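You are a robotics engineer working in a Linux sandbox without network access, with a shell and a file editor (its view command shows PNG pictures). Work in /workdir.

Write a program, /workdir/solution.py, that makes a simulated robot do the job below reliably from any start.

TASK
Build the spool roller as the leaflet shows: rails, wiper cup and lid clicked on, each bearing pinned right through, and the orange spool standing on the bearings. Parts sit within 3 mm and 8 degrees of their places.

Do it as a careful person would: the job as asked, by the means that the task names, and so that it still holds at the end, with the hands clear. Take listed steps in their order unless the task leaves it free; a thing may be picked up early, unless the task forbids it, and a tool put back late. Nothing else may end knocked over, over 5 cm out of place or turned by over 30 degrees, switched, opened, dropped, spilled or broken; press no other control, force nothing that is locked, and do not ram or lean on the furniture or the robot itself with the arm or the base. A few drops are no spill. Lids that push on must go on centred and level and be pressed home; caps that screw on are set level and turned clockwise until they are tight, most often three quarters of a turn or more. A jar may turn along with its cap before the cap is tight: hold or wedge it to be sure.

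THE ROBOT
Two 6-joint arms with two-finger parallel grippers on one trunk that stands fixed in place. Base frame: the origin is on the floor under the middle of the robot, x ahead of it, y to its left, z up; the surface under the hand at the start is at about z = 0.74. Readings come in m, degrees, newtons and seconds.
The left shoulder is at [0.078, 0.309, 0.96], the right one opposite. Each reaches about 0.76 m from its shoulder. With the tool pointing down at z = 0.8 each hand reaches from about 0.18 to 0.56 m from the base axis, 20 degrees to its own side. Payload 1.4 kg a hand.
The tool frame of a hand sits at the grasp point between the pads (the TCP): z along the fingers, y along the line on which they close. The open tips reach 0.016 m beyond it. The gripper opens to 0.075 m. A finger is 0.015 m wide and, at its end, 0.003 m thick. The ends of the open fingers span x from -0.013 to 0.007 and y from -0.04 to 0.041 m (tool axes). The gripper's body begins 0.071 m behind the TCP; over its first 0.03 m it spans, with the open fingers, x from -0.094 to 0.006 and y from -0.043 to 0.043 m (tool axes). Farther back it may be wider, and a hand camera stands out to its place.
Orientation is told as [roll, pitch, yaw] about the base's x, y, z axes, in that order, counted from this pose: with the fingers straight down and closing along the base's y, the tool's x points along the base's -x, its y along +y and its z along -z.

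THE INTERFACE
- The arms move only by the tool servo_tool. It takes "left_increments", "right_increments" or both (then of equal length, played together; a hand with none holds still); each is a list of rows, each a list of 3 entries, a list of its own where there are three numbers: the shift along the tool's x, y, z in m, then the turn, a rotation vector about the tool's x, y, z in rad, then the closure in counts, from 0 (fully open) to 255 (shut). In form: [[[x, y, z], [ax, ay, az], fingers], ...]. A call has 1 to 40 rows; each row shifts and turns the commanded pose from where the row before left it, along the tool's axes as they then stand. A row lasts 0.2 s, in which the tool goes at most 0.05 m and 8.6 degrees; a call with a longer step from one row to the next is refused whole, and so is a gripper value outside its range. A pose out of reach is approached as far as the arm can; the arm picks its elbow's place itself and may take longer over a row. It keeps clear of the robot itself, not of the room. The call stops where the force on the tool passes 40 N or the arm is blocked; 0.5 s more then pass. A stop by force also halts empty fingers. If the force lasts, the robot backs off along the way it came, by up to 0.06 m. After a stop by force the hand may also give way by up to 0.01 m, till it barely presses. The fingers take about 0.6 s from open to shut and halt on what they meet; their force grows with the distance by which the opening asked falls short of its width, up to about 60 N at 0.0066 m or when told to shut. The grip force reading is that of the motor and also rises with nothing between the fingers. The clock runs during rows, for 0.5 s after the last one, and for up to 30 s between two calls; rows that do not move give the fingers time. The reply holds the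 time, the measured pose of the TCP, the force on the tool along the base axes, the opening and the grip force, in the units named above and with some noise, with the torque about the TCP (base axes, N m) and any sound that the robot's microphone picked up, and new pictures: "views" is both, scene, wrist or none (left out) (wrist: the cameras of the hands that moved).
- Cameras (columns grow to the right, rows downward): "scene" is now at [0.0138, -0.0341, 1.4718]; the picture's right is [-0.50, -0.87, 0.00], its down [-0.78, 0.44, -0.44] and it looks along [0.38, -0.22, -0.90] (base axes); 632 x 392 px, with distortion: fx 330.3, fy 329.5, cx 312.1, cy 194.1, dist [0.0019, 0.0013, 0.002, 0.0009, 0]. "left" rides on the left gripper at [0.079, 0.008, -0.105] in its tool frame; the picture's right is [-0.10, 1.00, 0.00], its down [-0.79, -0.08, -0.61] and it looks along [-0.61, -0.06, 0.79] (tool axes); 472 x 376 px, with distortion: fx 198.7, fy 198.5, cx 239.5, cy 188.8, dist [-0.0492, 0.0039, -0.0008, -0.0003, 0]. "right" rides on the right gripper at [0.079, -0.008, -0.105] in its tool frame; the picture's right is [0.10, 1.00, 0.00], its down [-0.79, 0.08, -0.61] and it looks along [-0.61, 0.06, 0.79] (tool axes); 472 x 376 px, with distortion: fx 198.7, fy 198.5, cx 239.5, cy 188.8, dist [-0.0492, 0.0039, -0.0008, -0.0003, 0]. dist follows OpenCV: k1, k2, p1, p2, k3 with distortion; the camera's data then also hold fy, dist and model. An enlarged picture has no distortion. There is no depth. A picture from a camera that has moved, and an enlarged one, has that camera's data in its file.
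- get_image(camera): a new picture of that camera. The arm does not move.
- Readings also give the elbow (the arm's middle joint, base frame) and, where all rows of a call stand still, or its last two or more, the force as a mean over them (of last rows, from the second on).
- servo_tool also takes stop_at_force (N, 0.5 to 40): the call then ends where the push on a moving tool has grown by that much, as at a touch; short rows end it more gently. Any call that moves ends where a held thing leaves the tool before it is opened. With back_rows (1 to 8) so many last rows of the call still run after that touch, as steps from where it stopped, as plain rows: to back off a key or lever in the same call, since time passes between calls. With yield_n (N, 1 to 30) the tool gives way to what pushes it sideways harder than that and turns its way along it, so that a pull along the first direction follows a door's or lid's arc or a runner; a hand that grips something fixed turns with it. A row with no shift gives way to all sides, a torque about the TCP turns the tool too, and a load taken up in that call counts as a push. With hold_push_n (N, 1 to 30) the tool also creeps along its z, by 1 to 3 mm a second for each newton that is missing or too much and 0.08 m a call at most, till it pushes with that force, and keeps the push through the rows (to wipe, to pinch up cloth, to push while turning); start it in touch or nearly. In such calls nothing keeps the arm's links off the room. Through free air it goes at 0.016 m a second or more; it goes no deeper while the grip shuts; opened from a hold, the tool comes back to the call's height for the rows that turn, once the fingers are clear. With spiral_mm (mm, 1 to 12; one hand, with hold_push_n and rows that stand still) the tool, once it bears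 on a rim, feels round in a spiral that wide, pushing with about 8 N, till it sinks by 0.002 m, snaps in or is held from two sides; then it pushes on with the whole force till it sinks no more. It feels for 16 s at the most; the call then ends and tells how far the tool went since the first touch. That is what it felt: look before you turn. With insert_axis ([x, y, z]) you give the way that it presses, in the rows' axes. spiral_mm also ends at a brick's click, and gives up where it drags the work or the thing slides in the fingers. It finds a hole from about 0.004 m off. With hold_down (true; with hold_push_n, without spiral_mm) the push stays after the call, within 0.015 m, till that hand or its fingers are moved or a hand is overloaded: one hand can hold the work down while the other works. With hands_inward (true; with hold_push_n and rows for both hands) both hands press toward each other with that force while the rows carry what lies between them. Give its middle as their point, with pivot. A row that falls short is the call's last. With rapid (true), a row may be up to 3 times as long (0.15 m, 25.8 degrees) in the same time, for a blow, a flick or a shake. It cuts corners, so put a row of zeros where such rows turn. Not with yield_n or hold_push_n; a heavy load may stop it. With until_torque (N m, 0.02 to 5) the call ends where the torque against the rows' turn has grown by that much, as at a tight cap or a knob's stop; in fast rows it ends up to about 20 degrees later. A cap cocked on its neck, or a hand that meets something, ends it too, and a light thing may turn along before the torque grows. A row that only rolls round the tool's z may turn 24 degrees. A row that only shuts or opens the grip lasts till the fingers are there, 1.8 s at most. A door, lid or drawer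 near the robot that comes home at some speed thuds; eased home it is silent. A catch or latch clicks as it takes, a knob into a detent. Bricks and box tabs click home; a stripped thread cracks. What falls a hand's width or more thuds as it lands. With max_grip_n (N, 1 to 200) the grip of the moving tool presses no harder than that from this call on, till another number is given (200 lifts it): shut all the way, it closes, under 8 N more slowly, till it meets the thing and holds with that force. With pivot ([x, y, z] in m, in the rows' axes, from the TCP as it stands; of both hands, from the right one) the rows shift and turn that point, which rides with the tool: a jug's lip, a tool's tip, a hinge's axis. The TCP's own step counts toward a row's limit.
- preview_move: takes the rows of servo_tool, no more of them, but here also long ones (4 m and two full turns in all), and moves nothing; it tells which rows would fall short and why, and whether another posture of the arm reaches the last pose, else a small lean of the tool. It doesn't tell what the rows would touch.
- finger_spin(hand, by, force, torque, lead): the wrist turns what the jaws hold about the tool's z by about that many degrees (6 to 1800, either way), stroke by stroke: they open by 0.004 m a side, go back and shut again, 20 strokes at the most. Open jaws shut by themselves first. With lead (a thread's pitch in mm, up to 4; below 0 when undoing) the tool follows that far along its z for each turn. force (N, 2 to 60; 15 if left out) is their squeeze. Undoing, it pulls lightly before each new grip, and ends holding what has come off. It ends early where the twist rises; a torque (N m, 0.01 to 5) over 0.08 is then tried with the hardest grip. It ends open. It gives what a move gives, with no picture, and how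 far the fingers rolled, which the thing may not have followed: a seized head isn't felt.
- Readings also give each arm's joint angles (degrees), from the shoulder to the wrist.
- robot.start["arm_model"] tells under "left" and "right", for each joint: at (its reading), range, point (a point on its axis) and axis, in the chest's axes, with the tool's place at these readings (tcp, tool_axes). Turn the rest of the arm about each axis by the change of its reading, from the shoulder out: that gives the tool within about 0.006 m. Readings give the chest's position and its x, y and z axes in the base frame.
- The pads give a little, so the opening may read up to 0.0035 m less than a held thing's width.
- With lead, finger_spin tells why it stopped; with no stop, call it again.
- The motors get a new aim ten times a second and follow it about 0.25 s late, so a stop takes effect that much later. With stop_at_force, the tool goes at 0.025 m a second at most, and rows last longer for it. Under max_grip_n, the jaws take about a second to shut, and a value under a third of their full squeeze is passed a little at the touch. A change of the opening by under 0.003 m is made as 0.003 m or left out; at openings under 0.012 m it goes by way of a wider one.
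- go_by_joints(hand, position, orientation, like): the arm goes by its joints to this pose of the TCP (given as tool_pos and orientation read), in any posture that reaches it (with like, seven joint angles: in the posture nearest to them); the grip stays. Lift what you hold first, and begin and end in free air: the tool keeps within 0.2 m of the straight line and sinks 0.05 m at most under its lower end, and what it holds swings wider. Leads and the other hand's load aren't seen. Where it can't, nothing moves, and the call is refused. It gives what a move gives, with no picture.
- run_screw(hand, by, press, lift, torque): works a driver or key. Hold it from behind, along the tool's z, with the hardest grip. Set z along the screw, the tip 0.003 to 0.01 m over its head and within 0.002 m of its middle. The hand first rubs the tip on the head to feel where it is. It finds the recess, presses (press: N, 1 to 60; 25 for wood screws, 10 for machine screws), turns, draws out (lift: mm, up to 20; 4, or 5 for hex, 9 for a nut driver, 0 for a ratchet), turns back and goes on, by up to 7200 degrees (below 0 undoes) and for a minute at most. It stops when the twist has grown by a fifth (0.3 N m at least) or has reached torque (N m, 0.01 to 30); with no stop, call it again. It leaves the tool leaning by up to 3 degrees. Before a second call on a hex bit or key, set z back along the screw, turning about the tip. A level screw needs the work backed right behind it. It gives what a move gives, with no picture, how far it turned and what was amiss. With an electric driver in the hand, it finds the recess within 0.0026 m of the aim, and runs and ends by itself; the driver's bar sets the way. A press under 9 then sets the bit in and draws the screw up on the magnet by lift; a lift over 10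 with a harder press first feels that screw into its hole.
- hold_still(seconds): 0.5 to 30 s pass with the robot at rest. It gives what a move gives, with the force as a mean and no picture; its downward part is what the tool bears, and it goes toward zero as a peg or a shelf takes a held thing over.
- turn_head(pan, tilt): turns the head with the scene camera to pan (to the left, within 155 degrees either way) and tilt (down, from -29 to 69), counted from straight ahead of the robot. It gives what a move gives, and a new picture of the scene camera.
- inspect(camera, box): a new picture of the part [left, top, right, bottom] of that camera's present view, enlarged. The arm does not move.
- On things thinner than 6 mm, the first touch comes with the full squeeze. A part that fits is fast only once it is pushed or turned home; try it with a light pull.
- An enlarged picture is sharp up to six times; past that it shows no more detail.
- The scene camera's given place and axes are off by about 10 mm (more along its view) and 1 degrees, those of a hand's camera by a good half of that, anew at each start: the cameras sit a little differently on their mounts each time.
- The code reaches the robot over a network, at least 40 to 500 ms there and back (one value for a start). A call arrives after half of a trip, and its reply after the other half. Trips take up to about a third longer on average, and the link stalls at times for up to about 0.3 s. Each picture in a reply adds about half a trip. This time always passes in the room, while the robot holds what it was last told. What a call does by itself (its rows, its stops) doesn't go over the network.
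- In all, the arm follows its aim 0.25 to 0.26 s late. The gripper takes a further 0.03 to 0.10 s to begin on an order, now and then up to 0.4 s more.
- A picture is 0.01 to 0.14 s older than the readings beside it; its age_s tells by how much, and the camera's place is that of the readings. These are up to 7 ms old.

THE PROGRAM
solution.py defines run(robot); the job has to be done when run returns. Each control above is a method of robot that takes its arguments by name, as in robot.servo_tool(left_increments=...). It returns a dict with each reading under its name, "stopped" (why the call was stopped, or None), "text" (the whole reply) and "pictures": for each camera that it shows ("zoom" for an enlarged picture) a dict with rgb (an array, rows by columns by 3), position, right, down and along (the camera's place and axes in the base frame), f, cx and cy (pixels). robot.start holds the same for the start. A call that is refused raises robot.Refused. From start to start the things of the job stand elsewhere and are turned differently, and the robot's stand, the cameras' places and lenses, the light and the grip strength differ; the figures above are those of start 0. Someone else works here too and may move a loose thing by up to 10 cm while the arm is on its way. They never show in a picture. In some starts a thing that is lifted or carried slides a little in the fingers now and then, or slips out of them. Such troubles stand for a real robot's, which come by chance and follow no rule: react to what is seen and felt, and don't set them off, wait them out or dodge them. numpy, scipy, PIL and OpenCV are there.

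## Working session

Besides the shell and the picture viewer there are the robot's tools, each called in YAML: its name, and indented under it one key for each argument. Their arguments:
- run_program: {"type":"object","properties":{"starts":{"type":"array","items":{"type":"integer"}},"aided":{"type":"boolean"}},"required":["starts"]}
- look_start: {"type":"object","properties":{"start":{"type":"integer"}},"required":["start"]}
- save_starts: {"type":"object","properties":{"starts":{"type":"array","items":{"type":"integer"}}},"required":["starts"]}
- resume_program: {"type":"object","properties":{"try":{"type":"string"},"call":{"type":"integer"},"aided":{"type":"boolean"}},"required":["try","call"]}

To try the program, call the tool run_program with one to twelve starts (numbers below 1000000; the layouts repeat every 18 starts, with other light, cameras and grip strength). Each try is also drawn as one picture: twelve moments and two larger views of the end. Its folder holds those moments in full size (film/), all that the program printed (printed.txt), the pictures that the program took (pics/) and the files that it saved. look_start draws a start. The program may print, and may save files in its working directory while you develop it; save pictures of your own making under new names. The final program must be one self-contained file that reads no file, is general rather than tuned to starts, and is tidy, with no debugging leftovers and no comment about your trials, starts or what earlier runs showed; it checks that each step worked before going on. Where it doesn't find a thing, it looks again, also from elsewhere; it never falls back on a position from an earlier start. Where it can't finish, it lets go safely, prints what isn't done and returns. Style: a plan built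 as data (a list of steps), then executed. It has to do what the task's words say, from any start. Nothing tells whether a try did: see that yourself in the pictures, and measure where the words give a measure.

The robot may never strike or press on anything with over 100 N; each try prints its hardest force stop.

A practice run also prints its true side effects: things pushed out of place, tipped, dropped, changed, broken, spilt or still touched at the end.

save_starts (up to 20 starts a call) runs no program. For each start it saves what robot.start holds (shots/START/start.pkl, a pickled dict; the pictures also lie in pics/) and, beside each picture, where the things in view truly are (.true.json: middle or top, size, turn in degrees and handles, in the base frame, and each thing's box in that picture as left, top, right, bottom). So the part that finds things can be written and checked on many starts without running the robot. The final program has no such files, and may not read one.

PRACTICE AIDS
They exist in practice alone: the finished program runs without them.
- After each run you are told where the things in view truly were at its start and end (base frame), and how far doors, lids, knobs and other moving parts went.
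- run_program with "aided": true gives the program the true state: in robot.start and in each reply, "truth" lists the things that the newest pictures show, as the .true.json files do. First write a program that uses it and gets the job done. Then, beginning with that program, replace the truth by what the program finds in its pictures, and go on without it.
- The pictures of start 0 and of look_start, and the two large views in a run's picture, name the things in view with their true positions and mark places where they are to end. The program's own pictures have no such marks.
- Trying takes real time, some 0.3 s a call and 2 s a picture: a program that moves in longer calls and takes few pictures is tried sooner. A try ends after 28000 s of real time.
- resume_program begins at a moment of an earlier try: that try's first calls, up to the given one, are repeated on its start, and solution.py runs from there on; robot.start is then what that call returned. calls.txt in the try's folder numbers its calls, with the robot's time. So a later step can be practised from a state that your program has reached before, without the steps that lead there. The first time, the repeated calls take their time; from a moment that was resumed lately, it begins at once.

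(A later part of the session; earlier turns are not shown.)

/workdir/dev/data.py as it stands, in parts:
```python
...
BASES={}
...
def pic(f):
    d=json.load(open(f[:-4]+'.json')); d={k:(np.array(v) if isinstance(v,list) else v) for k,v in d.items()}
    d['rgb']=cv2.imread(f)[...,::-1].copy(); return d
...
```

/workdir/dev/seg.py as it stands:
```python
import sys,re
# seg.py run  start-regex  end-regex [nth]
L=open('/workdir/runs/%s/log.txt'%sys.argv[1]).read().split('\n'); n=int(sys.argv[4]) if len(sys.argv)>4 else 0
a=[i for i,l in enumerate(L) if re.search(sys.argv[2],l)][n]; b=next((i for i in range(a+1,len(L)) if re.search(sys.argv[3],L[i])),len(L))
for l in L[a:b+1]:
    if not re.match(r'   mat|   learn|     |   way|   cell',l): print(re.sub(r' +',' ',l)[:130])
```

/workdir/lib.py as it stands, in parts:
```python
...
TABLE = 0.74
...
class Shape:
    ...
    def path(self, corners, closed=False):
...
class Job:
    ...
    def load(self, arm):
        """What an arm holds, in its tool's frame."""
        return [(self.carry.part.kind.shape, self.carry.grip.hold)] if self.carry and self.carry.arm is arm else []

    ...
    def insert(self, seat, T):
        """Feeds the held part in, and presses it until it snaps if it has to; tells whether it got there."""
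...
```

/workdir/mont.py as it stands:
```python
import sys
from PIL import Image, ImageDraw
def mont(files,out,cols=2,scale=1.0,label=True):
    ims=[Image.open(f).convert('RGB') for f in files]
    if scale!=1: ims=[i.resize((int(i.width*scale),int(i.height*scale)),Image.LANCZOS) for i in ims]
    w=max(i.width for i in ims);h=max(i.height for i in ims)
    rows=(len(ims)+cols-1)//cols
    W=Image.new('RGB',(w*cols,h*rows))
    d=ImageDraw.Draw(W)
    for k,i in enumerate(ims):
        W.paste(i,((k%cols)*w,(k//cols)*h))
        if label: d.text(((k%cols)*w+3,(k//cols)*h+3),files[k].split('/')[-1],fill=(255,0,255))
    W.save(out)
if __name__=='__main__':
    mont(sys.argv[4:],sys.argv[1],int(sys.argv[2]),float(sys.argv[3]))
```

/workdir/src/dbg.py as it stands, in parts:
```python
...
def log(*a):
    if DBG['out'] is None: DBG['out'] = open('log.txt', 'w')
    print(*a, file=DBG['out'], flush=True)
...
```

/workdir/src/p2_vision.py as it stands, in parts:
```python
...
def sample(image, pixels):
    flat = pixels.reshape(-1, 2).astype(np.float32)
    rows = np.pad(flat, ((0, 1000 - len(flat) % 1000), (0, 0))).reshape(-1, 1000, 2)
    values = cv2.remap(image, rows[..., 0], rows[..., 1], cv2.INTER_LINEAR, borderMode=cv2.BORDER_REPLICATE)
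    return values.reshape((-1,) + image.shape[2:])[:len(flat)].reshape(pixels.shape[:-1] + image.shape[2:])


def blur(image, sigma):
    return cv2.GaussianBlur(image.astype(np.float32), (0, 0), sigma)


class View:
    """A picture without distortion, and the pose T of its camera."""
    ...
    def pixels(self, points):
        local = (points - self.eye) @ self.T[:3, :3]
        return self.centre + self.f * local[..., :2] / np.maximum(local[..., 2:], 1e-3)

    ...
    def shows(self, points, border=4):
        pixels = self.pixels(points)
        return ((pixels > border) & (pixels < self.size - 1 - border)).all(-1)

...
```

View /tmp/m.png

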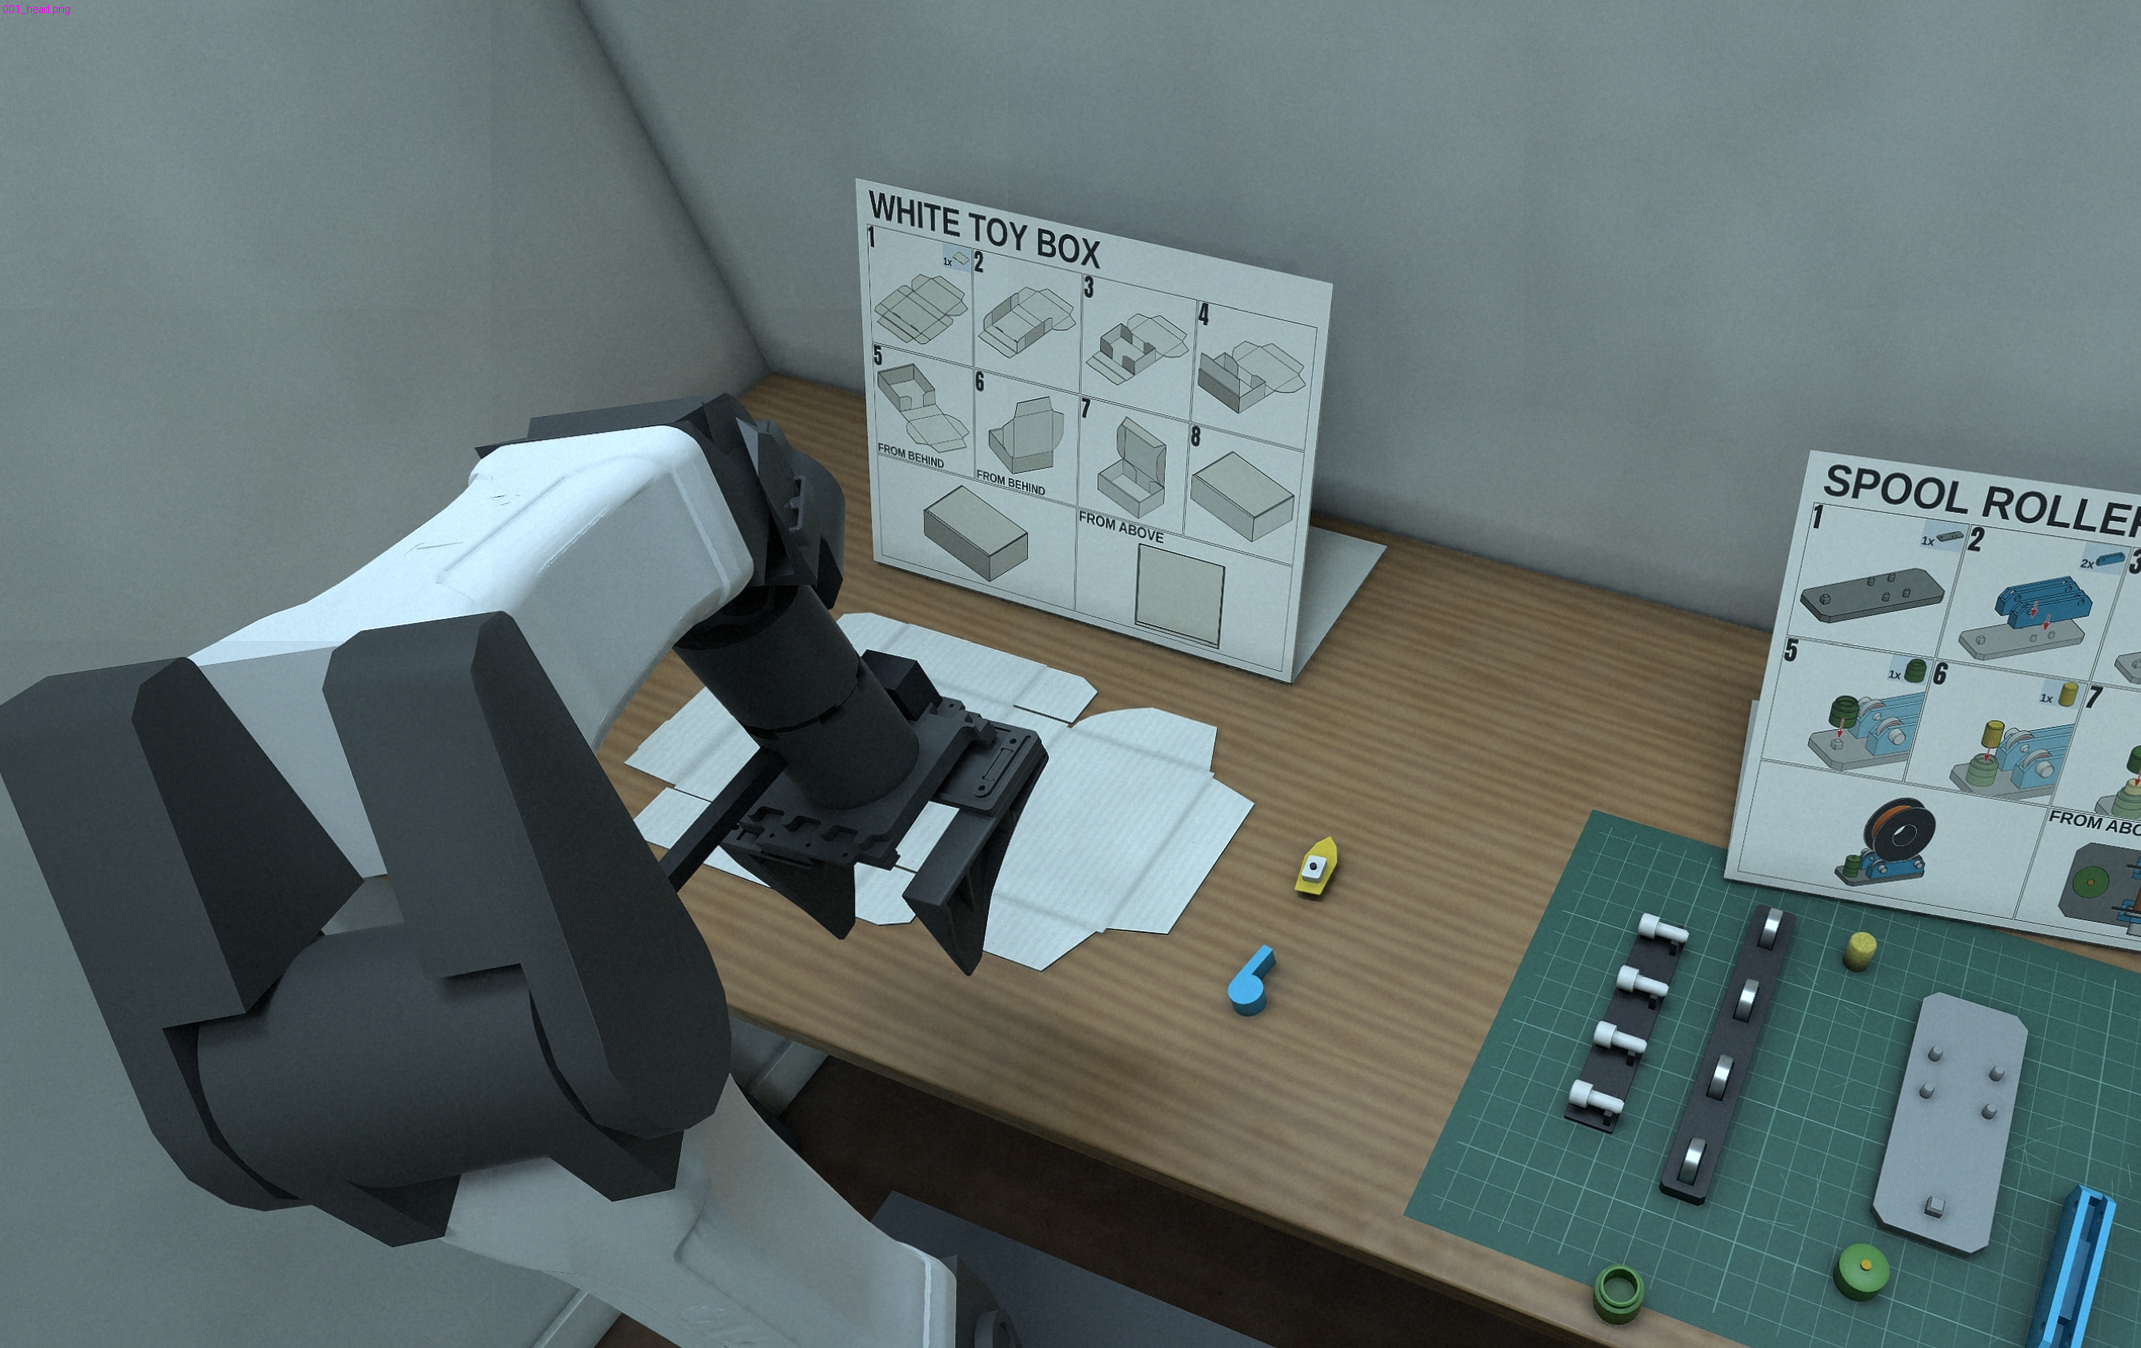

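View /tmp/m2.png

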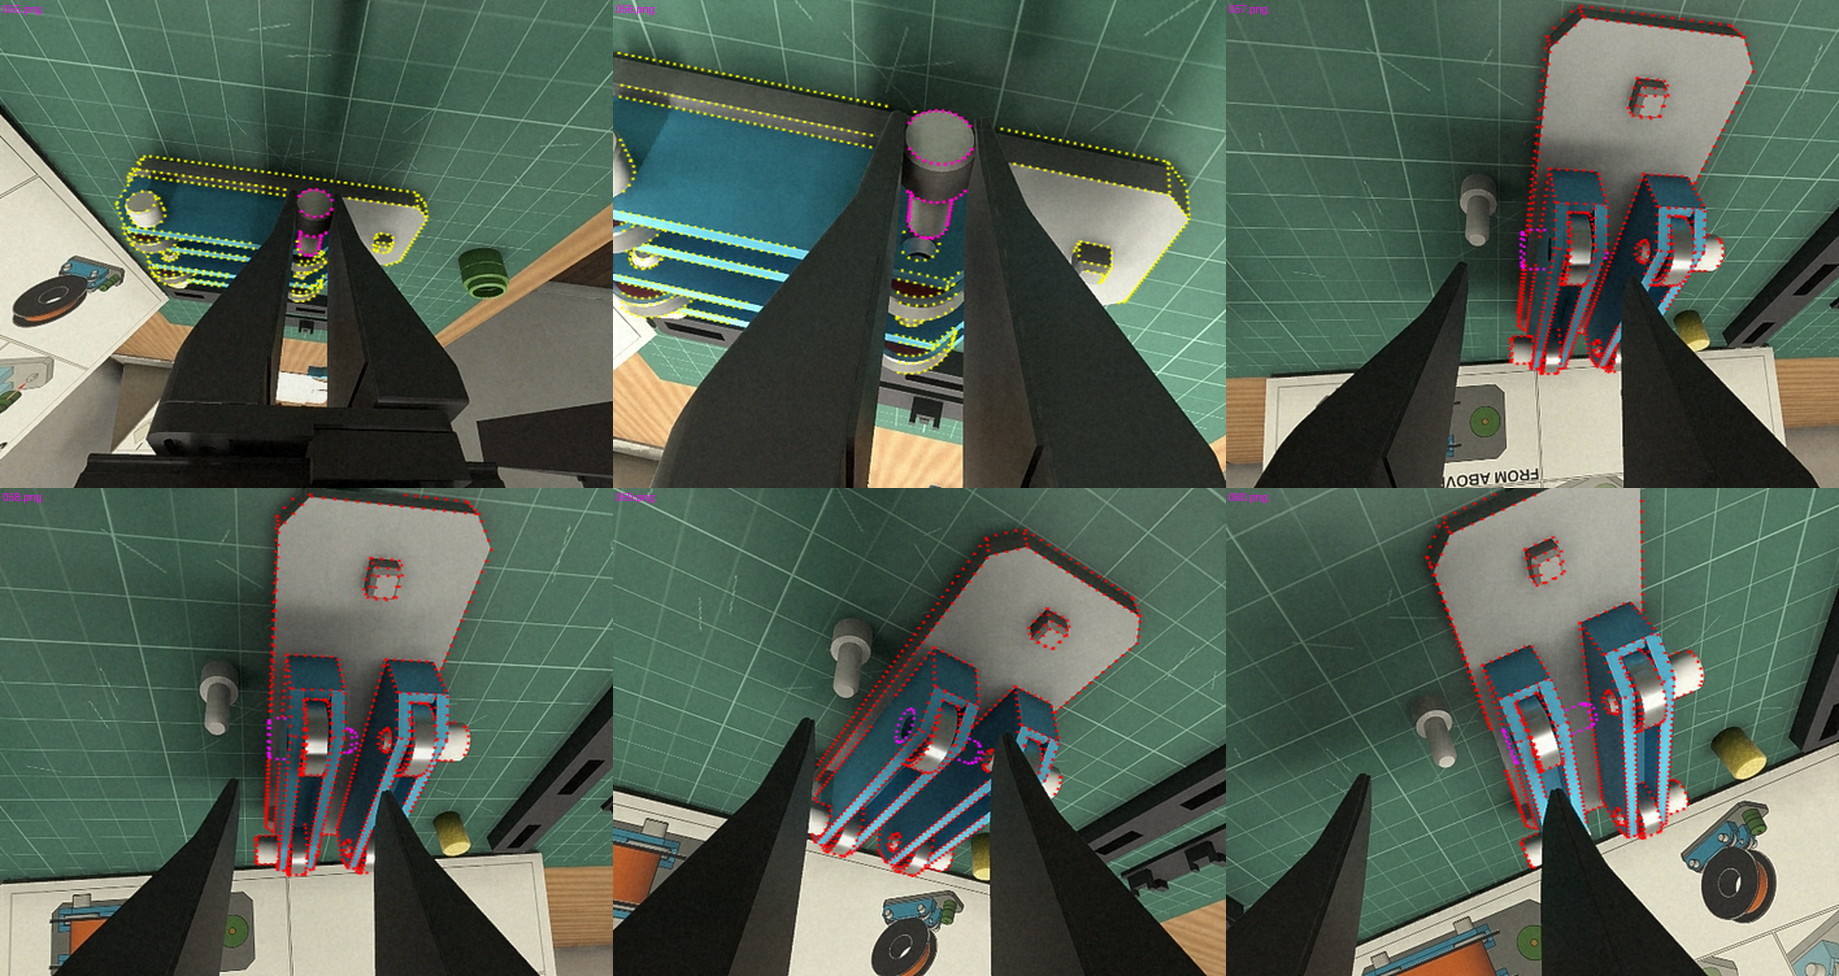

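```bash
cd /workdir && cat > dev/feeds2.py <<'E'
import re,glob,sys
for f in sorted(glob.glob('/workdir/runs/%s*/log.txt'%sys.argv[1])):
    cur=[];tag=''
    for l in open(f):
        if l.startswith('=='): tag=l[3:].split(' t ')[0]
        m=re.match(r'   feed left ([-\d.]+) .* strain ([\d.]+) stalls (\d)',l)
        if m and float(m[1])<float(sys.argv[3]): cur.append('%s/%d%s'%(m[1],float(m[2]),'*'*int(m[3])))
        if l.startswith('  insert'):
            if sys.argv[2] in tag: print(f.split('/')[3][9:],tag[:7],' '.join(cur[-16:]), l.split()[-5][0])
            cur=[]
E
python3 dev/feeds2.py 032 pin 17.5; grep -h "pinched\|pop" runs/032*/log.txt | awk '{printf "%s ", ($1=="pinched")? $6"/"$8 : "POP"}'
```

```text
253 far lef 16.9/4 14.9/4 13.5/6 11.1/6 T
253 near le 17.2/3 16.0/4 13.6/4 13.2/6* 12.9/8** T
253 far rig 16.7/7 14.4/8 12.5/8 T
253 near ri 17.4/8 15.7/9 15.0/10* 10.9/9 T
254 far lef 14.2/4 13.2/6 11.4/6 T
254 near le 15.4/3 15.0/5* 11.8/5 T
254 far rig 16.2/5 14.6/5 13.5/6 10.7/6 T
254 near ri 15.0/6 14.2/6* 13.4/8** T
255 far lef 16.9/8 15.2/9 13.1/10 10.3/9 T
255 near le 15.4/4 15.0/6* 11.8/5 T
255 far rig 16.0/5 15.3/7* 14.5/8** 13.8/10*** T
255 near ri 15.7/3 14.4/5 12.9/5 10.3/5 T
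259 far lef 15.3/9 14.9/11* 11.3/10 T
259 near le 16.2/7 15.3/8* 14.5/9** 11.4/9 T
259 far rig 15.3/5 14.9/7* 12.4/8 T
259 near ri 15.9/6 14.3/6 14.1/8* 8.2/5 T
260 far lef 15.8/3 14.6/4 13.7/5* 13.1/7** T
260 near le 15.7/2 14.2/2 14.0/4* 13.7/6** T
260 far rig 17.2/2 15.6/3 13.7/3 13.4/6* 11.3/6 T
260 near ri 15.1/6 14.1/7 13.6/9* 13.2/11** T
263 far lef 15.6/2 15.1/3* 12.7/3 11.4/4 T
263 near le 17.1/6 15.9/6 15.3/8* 14.9/10** 7.4/6 T
263 far rig 16.3/8 14.1/9 13.2/10* 9.1/8 T
263 near ri 16.0/6 15.6/7* 14.2/8 14.2/10* 8.1/7 T
264 far lef 14.2/6 13.9/8* 13.3/9** T
264 near le 14.3/4 14.1/6* 9.4/5 T
264 far rig 11.3/6 T
264 near ri 15.5/2 14.1/3 14.2/6* 9.5/4 T
265 far lef 14.6/6 12.7/6 10.2/5 T
265 near le 17.4/3 16.2/4 15.4/5* 14.8/6** 12.6/6 T
265 far rig 16.0/3 14.5/4 13.9/6* 12.4/6 T
265 near ri 13.4/3 13.2/5* 11.4/5 T
266 far lef 17.3/7* 14.7/7 12.6/7 T
266 near le 14.7/6 14.2/8* 13.9/10** T
266 far rig 15.9/4 14.2/4 12.1/5 T
266 near ri 16.8/5 14.0/5 12.7/6 T
267 far lef 15.4/2 15.0/4* 12.7/4 11.5/4 T
267 near le 16.5/5 14.8/5 14.8/5* 10.4/5 T
267 far rig 16.4/3 14.8/4 13.7/4 13.3/6* 11.4/6 T
267 near ri 17.3/4 15.4/4 14.3/6 13.9/8* 9.1/5 T
268 far lef 16.6/2 14.6/3 13.2/3 12.7/5* T
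268 near le 15.3/5 14.0/6 13.6/8* 8.0/5 T
268 far rig 15.3/4 12.7/4 11.6/4 T
268 near ri 16.6/1 14.7/1 13.5/1 11.1/1 T
33.4/0 32.1/0 32.8/0 32.5/0 33.1/0 31.9/0 32.3/0 20.5/0 POP 33.8/0 32.7/0 32.7/0 33.4/0 POP 32.4/-1 32.2/0 32.6/0 34.6/0 32.4/0 32.2/0 32.5/0 32.2/0 31.9/0 32.6/0 34.3/0 31.6/0 32.0/0 32.6/0 32.0/0 32.2/0 32.4/0 32.4/0 32.7/0 32.4/0 32.4/0 13.5/0 32.8/0 32.0/0 32.4/0 32.8/0 32.7/0 32.7/0 32.3/0 25.5/0 32.4/0 32.7/0 32.1/0 32.1/0 
```

```bash
cd /workdir && python3 dev/seg.py 032_start266 "== felt plug" "== wiper lid" | grep -v "settle\|feed\|press \|found" | cut -c1-90| head -70; echo; python3 dev/seg.py 032_start267 "== felt plug" "TROUBLE" | grep -v "settle\|press \|found" | cut -c1-90 | head -60
```

```text
== felt plug t 801.5 call 488
 plan left cost 0.0 [328.7 123.22 752.99] stop None
 view 64 left felt plug t 807.6 call 491
 fit match 0.74 n 72 surprise 0.0 [ 0.05 -0.53 0. -0.01 -0.01 -0. ]
 pick look plug match 0.74 [ 0.05 -0.53 0. ]
 gripped gap 14.4 tilt 0
 view 65 left felt plug t 820.6 call 499
 fit match 0.44 n 21 surprise 0.3 [ 0.71 0. 0.52 0. -0.08 0. ]
 fit match 0.61 n 48 surprise 13.6 [20.91 0.03 7.13 -0. -0.35 0. ]
 fit match 0.78 n 755 surprise 0.0 [-0.08 -0.01 -0. -0. 0. -0.01]
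 view 66 left felt plug t 823.5 call 501
 fit match 0.34 n 48 surprise 0.2 [ 0.58 0.01 0.25 -0.01 -0.33 0.01]
 fit match 0.64 n 48 surprise 5.5 [12.77 0.07 5.79 -0.01 -0.14 0.05]
 fit match 0.79 n 1091 surprise 0.0 [-0.02 0.19 0. -0. -0. -0.06]
 view 67 left felt plug t 826.4 call 503
 fit match 0.40 n 48 surprise 0.9 [ 1.36 -0. 0.38 -0. 0.11 -0. ]
 fit match 0.66 n 48 surprise 4.3 [11.63 -0.05 4.07 0. 0.13 -0.05]
 fit match 0.74 n 731 surprise 0.0 [ 0.02 -0.09 -0. -0. 0. 0.04]
 view 68 left felt plug t 828.7 call 505
 fit match 0.30 n 48 surprise 0.8 [ 0.93 -0.01 -0.04 0. 1.82 -0.02]
 fit match 0.91 n 48 surprise 3.8 [ 6.94 -0.04 6.6 0.04 -3.32 -0.06]
 fit match 0.71 n 868 surprise 0.0 [ 0.12 0.17 -0. -0. -0. -0.19]
TROUBLE felt plug the pictures do not agree
== felt plug t 828.7 call 505
 head view 69
 fit match 0.75 n 2159 surprise 0.0 [-0.15 0.01 0. -0. 0. 0.1 ]
 fit match 0.89 n 849 surprise 2.8 [-3.53 -0.93 -0.05 0.15 0. 0.04]
 fit match 0.89 n 849 surprise 3.8 [-0.35 -4.41 -0.03 0.16 0. 0.03]
 fit match 0.87 n 100 surprise 0.0 [-0.23 0.03 0. -0. -0.01 -0. ]
 fit match 0.42 n 101 surprise 0.3 [-0.28 0.39 -0. 0. 0. 3.24]
 fit match 0.77 n 125 surprise 0.1 [-0.63 0.47 -0. -0. -0.02 0. ]
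 view 70 left felt plug t 849.8 call 515
 fit match 0.73 n 48 surprise 3.3 [ 2.14 0.07 0.21 -0.07 3.07 0.12]
 fit match 0.87 n 48 surprise 1.0 [ 4.78 0.05 2.6 -0.04 -0.99 0.09]
 fit match 0.76 n 1070 surprise 0.0 [ 0.22 0.06 -0. -0. 0. -0.12]
 view 71 left felt plug t 861.9 call 518
 fit match 0.79 n 25 surprise 0.1 [-0.21 -0.01 0.09 0.01 -0.67 -0.02]
 fit match 0.83 n 25 surprise 0.1 [-0.38 -0.03 1.44 0.02 -0.36 -0.05]
 fit match 0.78 n 702 surprise 0.0 [-0.01 0.08 -0. 0. 0. -0.09]
 view 72 left felt plug t 865.6 call 522
 fit match 0.98 n 76 surprise 0.3 [ 0.39 -0.08 0.3 0.06 -0.4 -0.14]
 fit match 0.98 n 76 surprise 0.2 [ 0.24 -0.08 0.77 0.06 -0.02 -0.14]
 fit match 0.71 n 1054 surprise 3.4 [-0.52 -0.2 -0.58 -0.18 0.2 0.27]
 insert felt plug True left 0.5 clicks 0
 view 73 left felt plug t 880.6 call 537
 fit match 0.71 n 967 surprise 0.0 [-0.02 -0.23 -0. -0. 0. 0.18]
 fit match 0.97 n 38 surprise 0.1 [ 0.48 0.09 0.02 -0.02 0.17 0. ]
 seated? felt plug match 0.97 [0.48 0.09 0.02]
== wiper lid t 880.6 call 537

== felt plug t 868.1 call 486
 plan right cost 0.1 [344.46 -41.6 753. ] stop None
 view 67 right felt plug t 890.6 call 491
 fit match 0.73 n 48 surprise 0.0 [-0.03 -0.13 -0.02 -0. -0.01 0. ]
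 pick look plug match 0.73 [-0.03 -0.13 -0.02]
 gripped gap 14.4 tilt 5
 view 68 right felt plug t 904.6 call 499
 fit match 0.48 n 22 surprise 0.6 [ 0.89 0.01 0.76 -0. 0.17 0. ]
 fit match 0.48 n 22 surprise 0.1 [ 1.43 0. 1.09 -0. 0.12 0. ]
 fit match 0.79 n 915 surprise 0.0 [-0.08 0.06 0. 0. -0. -0.03]
 view 69 right felt plug t 908.6 call 503
 fit match 0.56 n 71 surprise 0.4 [ 0.35 0.16 0.06 -0.07 0.53 0.01]
 fit match 0.66 n 62 surprise 2.3 [-4.58 -0.22 5.32 0.13 -1.65 -0.01]
 fit match 0.80 n 1375 surprise 3.0 [ 0.14 0.12 0.69 0.22 -0.2 -0.01]
 feed left 10.9 [ 3.26 1.36 -0. ] strain 2.6 stalls 0 rot [ 0.81 -0.84 -0.38]
 feed left 10.9 [ 1.94 0.64 -0. ] strain 4.6 stalls 1 rot [ 0.51 -0.58 -0.16]
 feed left 10.1 [-0.03 2.05 0. ] strain 7.0 stalls 2 rot [ 0.11 -0.26 0.13]
 feed left 9.0 [ 0.9 2.76 -0. ] strain 9.3 stalls 0 rot [ 0.19 -0.34 0.34]
 feed left 8.9 [ 0.53 2.49 -0. ] strain 12.0 stalls 1 rot [ 0.18 -0.34 0.23]
 feed left 8.8 [ 0.38 2.86 -0. ] strain 15.1 stalls 2 rot [ 0.38 -0.43 0.07]
 feed left 13.1 [-1.98 0.11 0. ] strain 0.3 stalls 0 rot [-0.4 0.2 0.32]
 feed left 13.2 [-0.56 1.3 0. ] strain 3.2 stalls 1 rot [-0.07 -0.04 0.29]
 feed left 11.2 [ 0.51 2.22 -0. ] strain 4.7 stalls 0 rot [ 0.19 -0.34 0.3 ]
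 feed left 9.5 [-0.29 1.5 0. ] strain 5.5 stalls 0 rot [ 0.13 -0.26 0.36]
 feed left 9.1 [-0.13 1.29 0. ] strain 7.7 stalls 1 rot [ 0.04 -0.33 0.13]
 feed left 9.0 [-0.39 1.38 0. ] strain 10.1 stalls 2 rot [ 0.42 -0.14 0.21]
 feed left 9.0 [-0.14 1.18 0. ] strain 12.6 stalls 3 rot [ 0.41 -0.01 -0.18]
 feed left 11.5 [-0.52 0.44 0. ] strain 0.3 stalls 0 rot [0.16 0.16 0.05]
 feed left 11.5 [-0.34 0.6 0. ] strain 2.6 stalls 1 rot [0.22 0.08 0.05]
 feed left 10.4 [ 1.16 0.95 -0. ] strain 4.3 stalls 0 rot [ 0.27 -0.27 0.15]
 feed left 9.4 [ 1.7 1.88 -0. ] strain 6.6 stalls 1 rot [ 0.39 -0.42 0.14]
 feed left 9.4 [ 1.26 1.3 -0. ] strain 9.2 stalls 2 rot [ 0.23 -0.55 0.02]
 feed left 9.0 [ 1.2 1.28 -0. ] strain 11.5 stalls 3 rot [ 0.1 -0.4 -0.04]
 feed left 8.6 [ 0.95 1.19 -0. ] strain 13.8 stalls 4 rot [ 0.23 -0.55 0.02]
 feed left 13.4 [ 0.43 0.27 -0. ] strain 1.0 stalls 0 rot [-0.18 -0.38 0.11]
 feed left 12.8 [ 1.2 1.39 -0. ] strain 1.8 stalls 1 rot [ 0.09 -0.54 0.08]
 feed left 10.8 [-0.34 0.45 0. ] strain 2.0 stalls 0 rot [-0.02 -0.25 0.19]
 feed left 9.8 [-0.24 0.52 0. ] strain 3.5 stalls 0 rot [ 0.05 -0.33 0.23]
 feed left 10.0 [-0.79 0.63 0. ] strain 6.2 stalls 1 rot [ 0.06 -0.05 -0. ]
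 feed left 9.3 [ 0.88 1.27 -0. ] strain 8.2 stalls 2 rot [ 0.13 0.01 -0.2 ]
 feed left 9.0 [ 0.99 0.89 -0. ] strain 10.4 stalls 3 rot [ 0.46 -0.36 -0.1 ]
 feed left 9.0 [ 1.03 0.9 -0. ] strain 12.9 stalls 4 rot [ 0.27 -0.13 -0.02]
 feed left 12.1 [-1.32 -1.08 0. ] strain 0.5 stalls 0 rot [-0.18 0.39 -0.06]
 feed left 13.5 [ 1.17 1.02 -0. ] strain 4.1 stalls 1 rot [ 0.21 -0.06 -0. ]
 feed left 9.6 [ 0.3 -0.12 -0. ] strain 2.7 stalls 0 rot [ 0.25 -0.28 -0.14]
 feed left 9.3 [ 0.43 0.4 -0. ] strain 4.8 stalls 1 rot [ 0.33 -0.21 -0.07]
 feed left 8.8 [ 1.45 0.84 -0. ] strain 7.3 stalls 2 rot [ 0.13 -0.12 -0.06]
 feed left 8.9 [ 1.73 0.64 -0. ] strain 10.1 stalls 3 rot [ 0.18 -0.34 -0.07]
 feed left 8.6 [ 1.73 0.51 -0. ] strain 12.6 stalls 4 rot [ 0.24 -0.55 0.02]
 insert felt plug False left 8.6 clicks 0
 view 70 right felt plug t 972.1 call 540
 fit match 0.62 n 21 surprise 0.0 [ 0.26 -0. 0.2 0. 0. 0. ]
 fit match 0.64 n 21 surprise 0.0 [ 0.21 -0.01 0.36 0. -0.18 0. ]
 fit match 0.80 n 867 surprise 0.0 [-0. -0.02 0. 0. -0. 0.01]
 view 71 right felt plug t 974.3 call 542
 fit match 0.67 n 63 surprise 0.3 [-0.23 -0.08 0.2 0.09 -1.13 0.01]
 fit match 0.69 n 60 surprise 0.3 [-0.94 -0.02 1.08 0.07 -1.43 0. ]
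 fit match 0.80 n 1497 surprise 1.4 [-0.03 0.2 -0.07 0.21 -0.11 0.02]
 feed left 20.2 [ 0.8 1.08 -0. ] strain 2.4 stalls 0 rot [ 0.57 -0.89 -0.03]
 feed left 17.3 [-1.65 -0.55 0. ] strain 1.6 stalls 0 rot [-0.05 0. -0. ]
```

```bash
cd /workdir && A=runs/032_start266/v; B=runs/032_start267/v; python3 mont.py /tmp/m.png 4 1.0 $A/064.png $A/065.png $A/068.png $A/070.png $A/071.png $A/072.png $A/073.png $B/067.png $B/068.png $B/069.png $B/071.png $B/072.png
```

```text
(no output)
```

View /tmp/m.png

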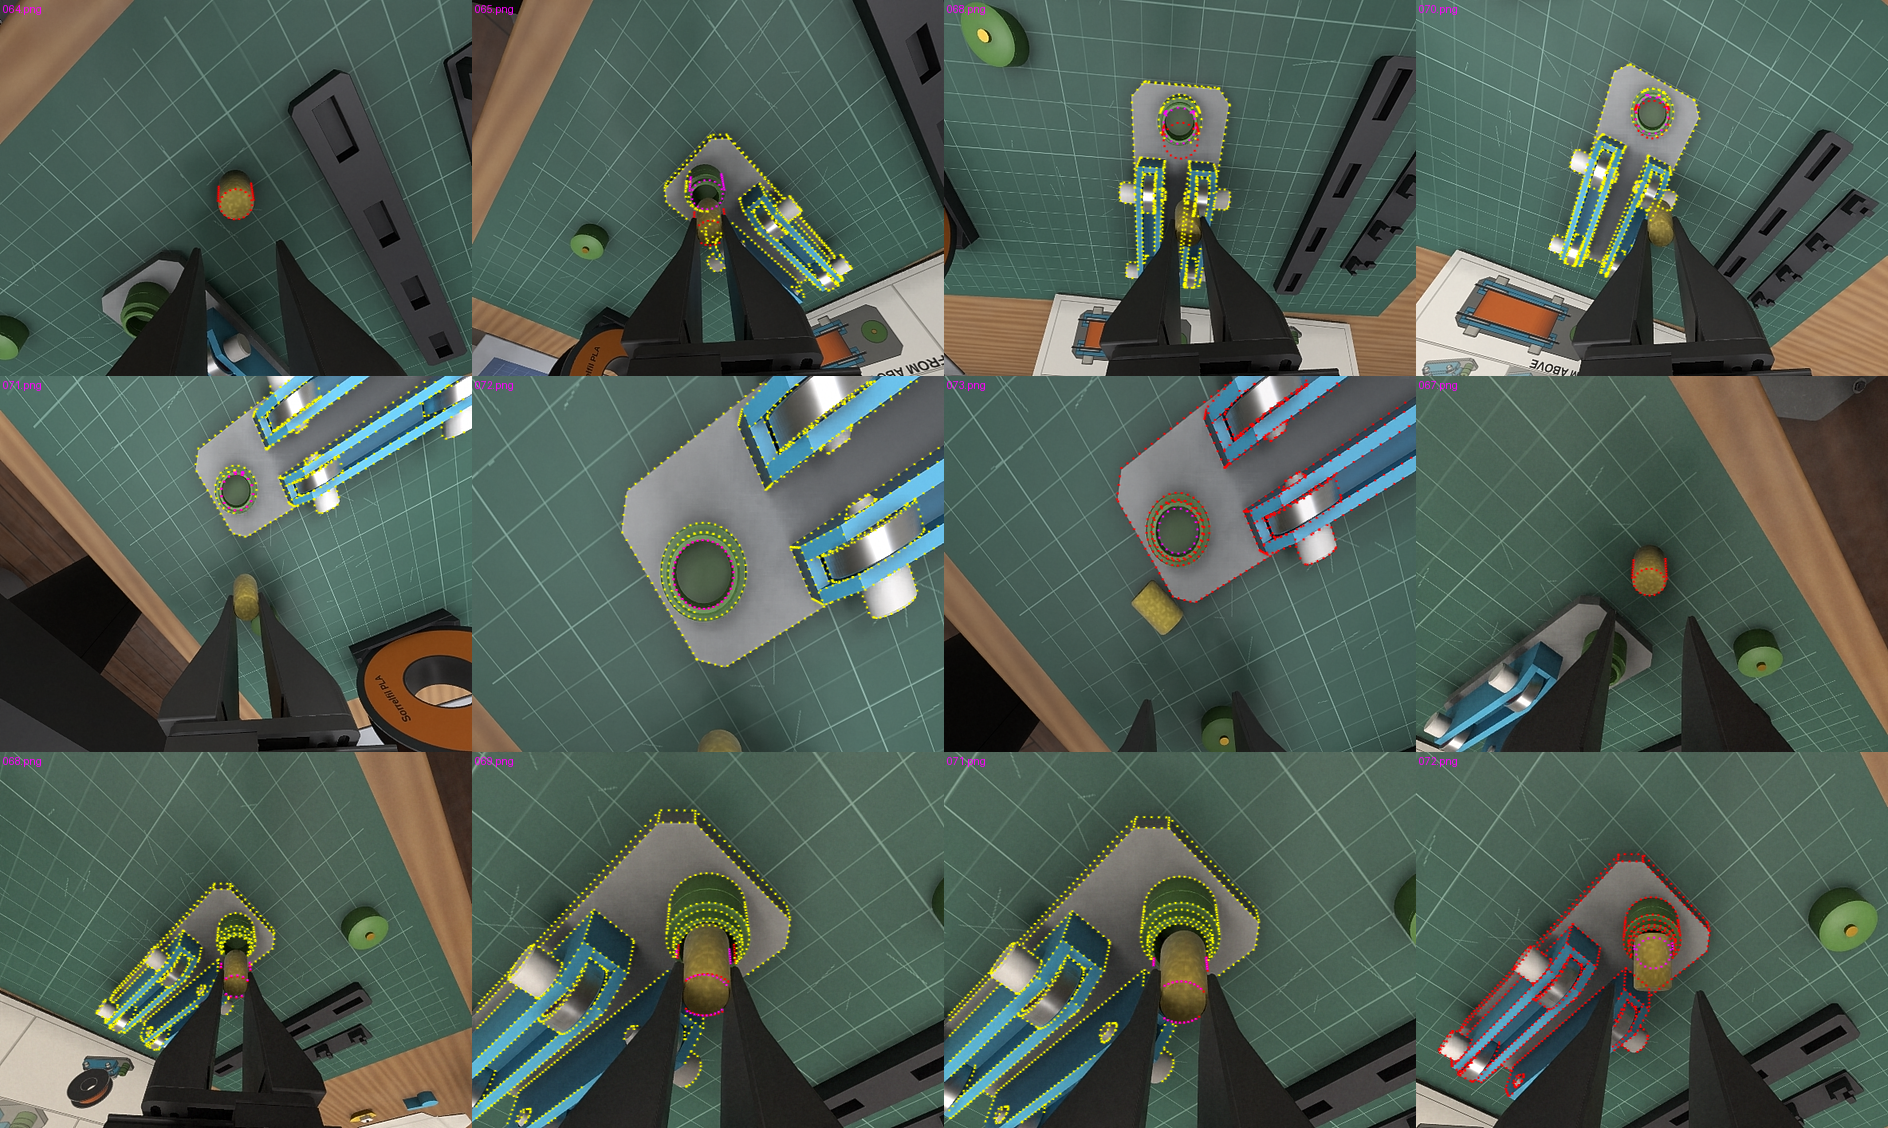

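```bash
cd /workdir && ls runs/032_start258/pics | head -8; ls runs/032_start258/pics | wc -l; cat dev/data.py; python3 -c "
import json;print({k:v for k,v in json.load(open('runs/032_start258/pics/'+sorted(__import__('os').listdir('runs/032_start258/pics'))[0])).items()})"; ls shots | wc -l; ls -d runs/* | wc -l
```

```text
000_left.json
000_left.png
000_right.json
000_right.png
000_scene.json
000_scene.png
007_scene.json
007_scene.png
888
import sys,json,glob,re; sys.path.insert(0,'/workdir')
from lib import *
BASES={}
for ks,b in {(0,6):(.482,-.11),(1,):(.482,-.06),(2,3,10):(.532,-.06),(4,7,13):(.532,.04),(5,):(.382,-.01),(8,):(.432,-.01),(9,14,16):(.432,.04),(11,):(.382,-.06),(12,15,17):(.482,-.01)}.items():
    for k in ks: BASES[k]=b
def pic(f):
    d=json.load(open(f[:-4]+'.json')); d={k:(np.array(v) if isinstance(v,list) else v) for k,v in d.items()}
    d['rgb']=cv2.imread(f)[...,::-1].copy(); return d
class Replay:
    def __init__(s,folder): s.files=[f for f in sorted(glob.glob(folder+'/pics/*.png')) if '000_' not in f]
    def turn_head(s,**k): return dict(pictures=dict(scene=pic(s.files.pop(0))))
    def inspect(s,**k): return dict(pictures=dict(zoom=pic(s.files.pop(0))))
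def truth(layout):
    out={}
    for f in glob.glob('/workdir/shots/%d/pics/*.true.json'%layout):
        for t in json.load(open(f))['things']: out[(t['name'],tuple(t['centre']))]=t
    if not any('roller base' in k[0] for k in out): out['b']=dict(name='roller base',centre=[*BASES[layout],.75],yaw=-90,tilt=0)
    return list(out.values())
FOLDERS=sorted(glob.glob('/workdir/runs/025_*'))
def layout(folder): return int(folder.split('start')[1])%18
{'position': [0.2315, 0.1295, 1.0623], 'right': [0.0998, 0.995, -0.0079], 'down': [0.792, -0.0746, 0.6059], 'along': [0.6023, -0.0668, -0.7955], 'f': 198.7, 'cx': 239.5, 'cy': 188.8, 'fy': 198.5, 'dist': [-0.0492, 0.0039, -0.0008, -0.0003, 0], 'model': 'radial', 'age_s': 0.048}
18
62
```

save_starts:
  starts: [1000,1001,1002,1003,1004,1005,1006,1007,1008,1009,1010,1011,1012,1013,1014,1015,1016,1017,1018,1019]

```text
shots/1000: start.pkl, pics/000_scene.true.json, pics/000_right.true.json, pics/000_left.true.json
shots/1001: start.pkl, pics/000_scene.true.json, pics/000_right.true.json, pics/000_left.true.json
shots/1002: start.pkl, pics/000_scene.true.json, pics/000_right.true.json, pics/000_left.true.json
shots/1003: start.pkl, pics/000_scene.true.json, pics/000_right.true.json, pics/000_left.true.json
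shots/1004: start.pkl, pics/000_scene.true.json, pics/000_right.true.json, pics/000_left.true.json
shots/1005: start.pkl, pics/000_scene.true.json, pics/000_right.true.json, pics/000_left.true.json
shots/1006: start.pkl, pics/000_scene.true.json, pics/000_right.true.json, pics/000_left.true.json
shots/1007: start.pkl, pics/000_scene.true.json, pics/000_right.true.json, pics/000_left.true.json
shots/1008: start.pkl, pics/000_scene.true.json, pics/000_right.true.json, pics/000_left.true.json
shots/1009: start.pkl, pics/000_scene.true.json, pics/000_right.true.json, pics/000_left.true.json
shots/1010: start.pkl, pics/000_scene.true.json, pics/000_right.true.json, pics/000_left.true.json
shots/1011: start.pkl, pics/000_scene.true.json, pics/000_right.true.json, pics/000_left.true.json
shots/1012: start.pkl, pics/000_scene.true.json, pics/000_right.true.json, pics/000_left.true.json
shots/1013: start.pkl, pics/000_scene.true.json, pics/000_right.true.json, pics/000_left.true.json
shots/1014: start.pkl, pics/000_scene.true.json, pics/000_right.true.json, pics/000_left.true.json
shots/1015: start.pkl, pics/000_scene.true.json, pics/000_right.true.json, pics/000_left.true.json
shots/1016: start.pkl, pics/000_scene.true.json, pics/000_right.true.json, pics/000_left.true.json
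shots/1017: start.pkl, pics/000_scene.true.json, pics/000_right.true.json, pics/000_left.true.json
shots/1018: start.pkl, pics/000_scene.true.json, pics/000_right.true.json, pics/000_left.true.json
shots/1019: start.pkl, pics/000_scene.true.json, pics/000_right.true.json, pics/000_left.true.json
```

```bash
cd /workdir && cat > dev/t_cast.py <<'E'
import sys; sys.path.insert(0,'/workdir/dev')
from data import *
rows=[]
for folder in sorted(glob.glob('/workdir/runs/03[012]_*'))+sorted(glob.glob('/workdir/shots/*')):
    n=int(re.findall(r'\d+',folder)[-1]); b=np.array(BASES[n%18]); out=[]
    for cam in ('scene','left','right'):
        p=pic(folder+'/pics/000_%s.png'%cam); v=View(p)
        g=np.array([(b[0]+x,b[1]+y,TABLE) for x in np.arange(-.17,.13,.005) for y in np.arange(-.29,.29,.005)]); g=g[v.shows(g)]
        if len(g)<300: out.append((np.nan,)*3); continue
        c=np.log(sample(blur(v.rgb,1),v.pixels(g))+6); ch=np.c_[c[:,::2]-c[:,1:2],c[:,1]]
        m=np.median(ch,0)
        for _ in range(5): m=ch[np.linalg.norm(ch[:,:2]-m[:2],axis=1)<.1].mean(0)
        out.append((m[0],m[1],np.exp(m[2])))
    rows.append(out); print(n,' | '.join('%.2f %.2f %3.0f'%o for o in out))
r=np.array(rows); print(np.nanmin(r,0),np.nanmax(r,0),np.nanmean(r,0),np.nanstd(r,0))
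E
python3 dev/t_cast.py | tail -75
```

```text
216 -0.29 -0.16 116 | -0.27 -0.17 121 | -0.28 -0.16  97
221 -0.23 -0.19 105 | -0.26 -0.19  99 | -0.25 -0.19 116
226 -0.34 -0.07 115 | -0.33 -0.10 122 | -0.30 -0.08 129
234 -0.26 -0.13 114 | -0.28 -0.13 126 | -0.30 -0.13 121
238 -0.27 -0.08 123 | -0.28 -0.13 123 | -0.28 -0.08 138
239 -0.27 -0.10 125 | -0.26 -0.12 116 | -0.21 -0.14 134
243 -0.25 -0.17 119 | -0.27 -0.18 130 | -0.29 -0.14 138
244 -0.28 -0.11 121 | -0.33 -0.10 131 | 0.02 -0.05  75
253 -0.23 -0.15 111 | -0.27 -0.12 107 | -0.25 -0.14 124
254 -0.09 -0.13  89 | -0.29 -0.15 139 | -0.31 -0.16 141
255 -0.23 -0.16 137 | -0.26 -0.19 138 | -0.20 -0.18 143
258 -0.46 -0.01  97 | -0.40 -0.07 109 | -0.32 -0.11 111
259 -0.27 -0.11 124 | -0.28 -0.15 139 | -0.31 -0.11 159
260 -0.29 -0.11  97 | -0.28 -0.15 117 | -0.30 -0.13 153
263 -0.29 -0.11 107 | -0.32 -0.14 103 | -0.30 -0.12 126
264 -0.27 -0.13 105 | -0.26 -0.17 109 | -0.29 -0.13 133
265 -0.25 -0.11 115 | 0.10 -0.09  66 | -0.31 -0.10 149
266 -0.31 -0.06 105 | -0.30 -0.09 113 | -0.33 -0.08 126
267 -0.35 -0.09 105 | -0.29 -0.12 126 | -0.27 -0.14 126
268 -0.25 -0.12 120 | -0.32 -0.11 109 | -0.28 -0.11 137
0 -0.25 -0.17 119 | -0.29 -0.17 102 | -0.25 -0.18 105
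1 -0.24 -0.18 132 | -0.32 -0.18 116 | -0.31 -0.17 136
10 -0.32 -0.12 108 | -0.28 -0.17 134 | -0.32 -0.12 122
1000 -0.32 -0.08 144 | -0.33 -0.10 109 | -0.34 -0.08 147
1001 -0.30 -0.02 105 | -0.27 -0.04 100 | -0.32 -0.03 108
1002 -0.29 -0.13 112 | -0.29 -0.13 132 | -0.25 -0.17 126
1003 -0.20 -0.15 114 | -0.38 -0.11 129 | -0.31 -0.11 156
1004 -0.28 -0.13 104 | -0.28 -0.15 131 | -0.30 -0.13 130
1005 -0.33 -0.08  99 | -0.36 -0.09 110 | -0.37 -0.06 118
1006 -0.29 -0.11 111 | -0.24 -0.14 128 | -0.28 -0.12 140
1007 -0.34 -0.10 111 | -0.26 -0.15 119 | -0.33 -0.14 125
1008 -0.28 -0.19 108 | -0.30 -0.16 123 | -0.25 -0.22 107
1009 -0.34 -0.08 120 | -0.35 -0.11 110 | -0.35 -0.08 125
1010 -0.29 -0.11 111 | -0.39 -0.10 128 | -0.29 -0.18 130
1011 -0.32 -0.11 115 | -0.28 -0.16 126 | -0.32 -0.12 141
1012 -0.26 -0.10 112 | -0.30 -0.12 157 | -0.30 -0.10 143
1013 -0.18 -0.18 118 | -0.22 -0.19 126 | -0.21 -0.18 140
1014 -0.23 -0.19 112 | 0.03 -0.11 117 | -0.27 -0.21 129
1015 -0.11 -0.13  89 | -0.28 -0.16 152 | -0.25 -0.17 164
1016 -0.29 -0.13 109 | -0.32 -0.12 107 | -0.28 -0.14 123
1017 -0.23 -0.18 101 | -0.22 -0.22  95 | -0.19 -0.20 120
1018 -0.28 -0.13 127 | -0.29 -0.15 148 | -0.27 -0.15 135
1019 -0.30 -0.09 115 | -0.27 -0.12 137 | -0.27 -0.13 114
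11 -0.30 -0.11 114 | -0.29 -0.12 117 | -0.31 -0.10 121
12 -0.21 -0.18 132 | -0.30 -0.16 106 | -0.22 -0.17 154
13 -0.31 -0.12 123 | -0.36 -0.13 111 | -0.30 -0.13 157
14 -0.30 -0.09 110 | -0.34 -0.08 107 | -0.30 -0.11 120
15 -0.28 -0.15 131 | -0.29 -0.17 123 | -0.27 -0.17 158
16 -0.28 -0.10 125 | -0.33 -0.09  96 | -0.29 -0.09 122
17 -0.25 -0.18 114 | -0.27 -0.17 117 | -0.26 -0.21 112
2 -0.30 -0.12 127 | -0.26 -0.17 122 | -0.34 -0.09 140
3 -0.34 -0.11 117 | -0.28 -0.14 145 | -0.32 -0.12 158
4 -0.27 -0.10 122 | -0.31 -0.11 141 | -0.31 -0.10 143
5 -0.26 -0.11  96 | -0.28 -0.10  99 | -0.27 -0.10 101
6 -0.24 -0.15 113 | 0.04 -0.08 143 | -0.32 -0.11 128
7 -0.24 -0.13 128 | -0.32 -0.12 105 | -0.28 -0.08 171
8 -0.22 -0.15  92 | -0.27 -0.15 103 | -0.32 -0.11 108
9 -0.22 -0.15 111 | -0.32 -0.11 112 | -0.30 -0.12 132
[[-0.46 -0.19 88.56]
 [-0.4  -0.22 66.39]
 [-0.37 -0.22 75.35]] [[ -0.09  -0.01 143.74]
 [  0.1   -0.04 156.93]
 [  0.02  -0.03 171.27]] [[ -0.27  -0.12 113.75]
 [ -0.28  -0.13 119.49]
 [ -0.28  -0.13 130.76]] [[ 0.05  0.04 11.31]
 [ 0.09  0.03 16.22]
 [ 0.05  0.04 17.98]]
```

```bash
cd /workdir && cat > /tmp/t.py <<'E'
import sys; sys.path.insert(0,'/workdir/dev')
from data import *
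for run in ('258','266','254'):
    o={}
    for f in sorted(glob.glob('runs/032_start%s/v/[0-9][0-9][0-9].pkl'%run))[:60]:
        d=pickle.load(open(f,'rb')); v=View(d['picture']); c=np.log(blur(v.rgb,1)+6); ch=(c[...,::2]-c[...,1:2])[v.mat]
        if len(ch)>20000: o.setdefault(d['side'],[]).append([*np.median(ch,0),np.exp(np.median(c[...,1][v.mat])),v.mat.mean()])
    for k,a in o.items(): a=np.array(a); print(run,k,len(a),a.mean(0),a.std(0),a.min(0),a.max(0))
E
python3 /tmp/t.py; A=runs/032_start258/v; python3 mont.py /tmp/m.png 4 0.8 $A/002.png $A/003.png $A/006.png $A/007.png runs/032_start263/v/002.png runs/032_start263/v/003.png runs/032_start265/v/006.png runs/032_start265/v/007.png
```

```text
258 left 29 [-0.37 -0.06 95.5   0.33] [0.01 0.   5.71 0.06] [-0.4  -0.07 83.76  0.23] [ -0.35  -0.06 106.65   0.49]
258 right 31 [-0.31 -0.11 93.85  0.38] [0.01 0.   5.89 0.09] [-0.34 -0.12 84.43  0.28] [ -0.29  -0.1  109.16   0.62]
266 left 41 [ -0.31  -0.09 103.22   0.52] [0.02 0.01 9.08 0.1 ] [-0.34 -0.1  89.41  0.31] [ -0.27  -0.08 134.57   0.72]
266 right 18 [ -0.34  -0.08 109.01   0.49] [ 0.02  0.01 10.28  0.11] [-0.36 -0.1  94.62  0.34] [ -0.31  -0.07 135.63   0.78]
254 left 34 [ -0.29  -0.16 107.61   0.41] [ 0.02  0.01 13.69  0.12] [-0.33 -0.17 68.94  0.17] [ -0.24  -0.14 126.4    0.72]
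254 right 26 [ -0.32  -0.18 103.49   0.46] [ 0.01  0.   12.17  0.05] [-0.34 -0.18 56.52  0.37] [ -0.29  -0.17 113.6    0.55]
```

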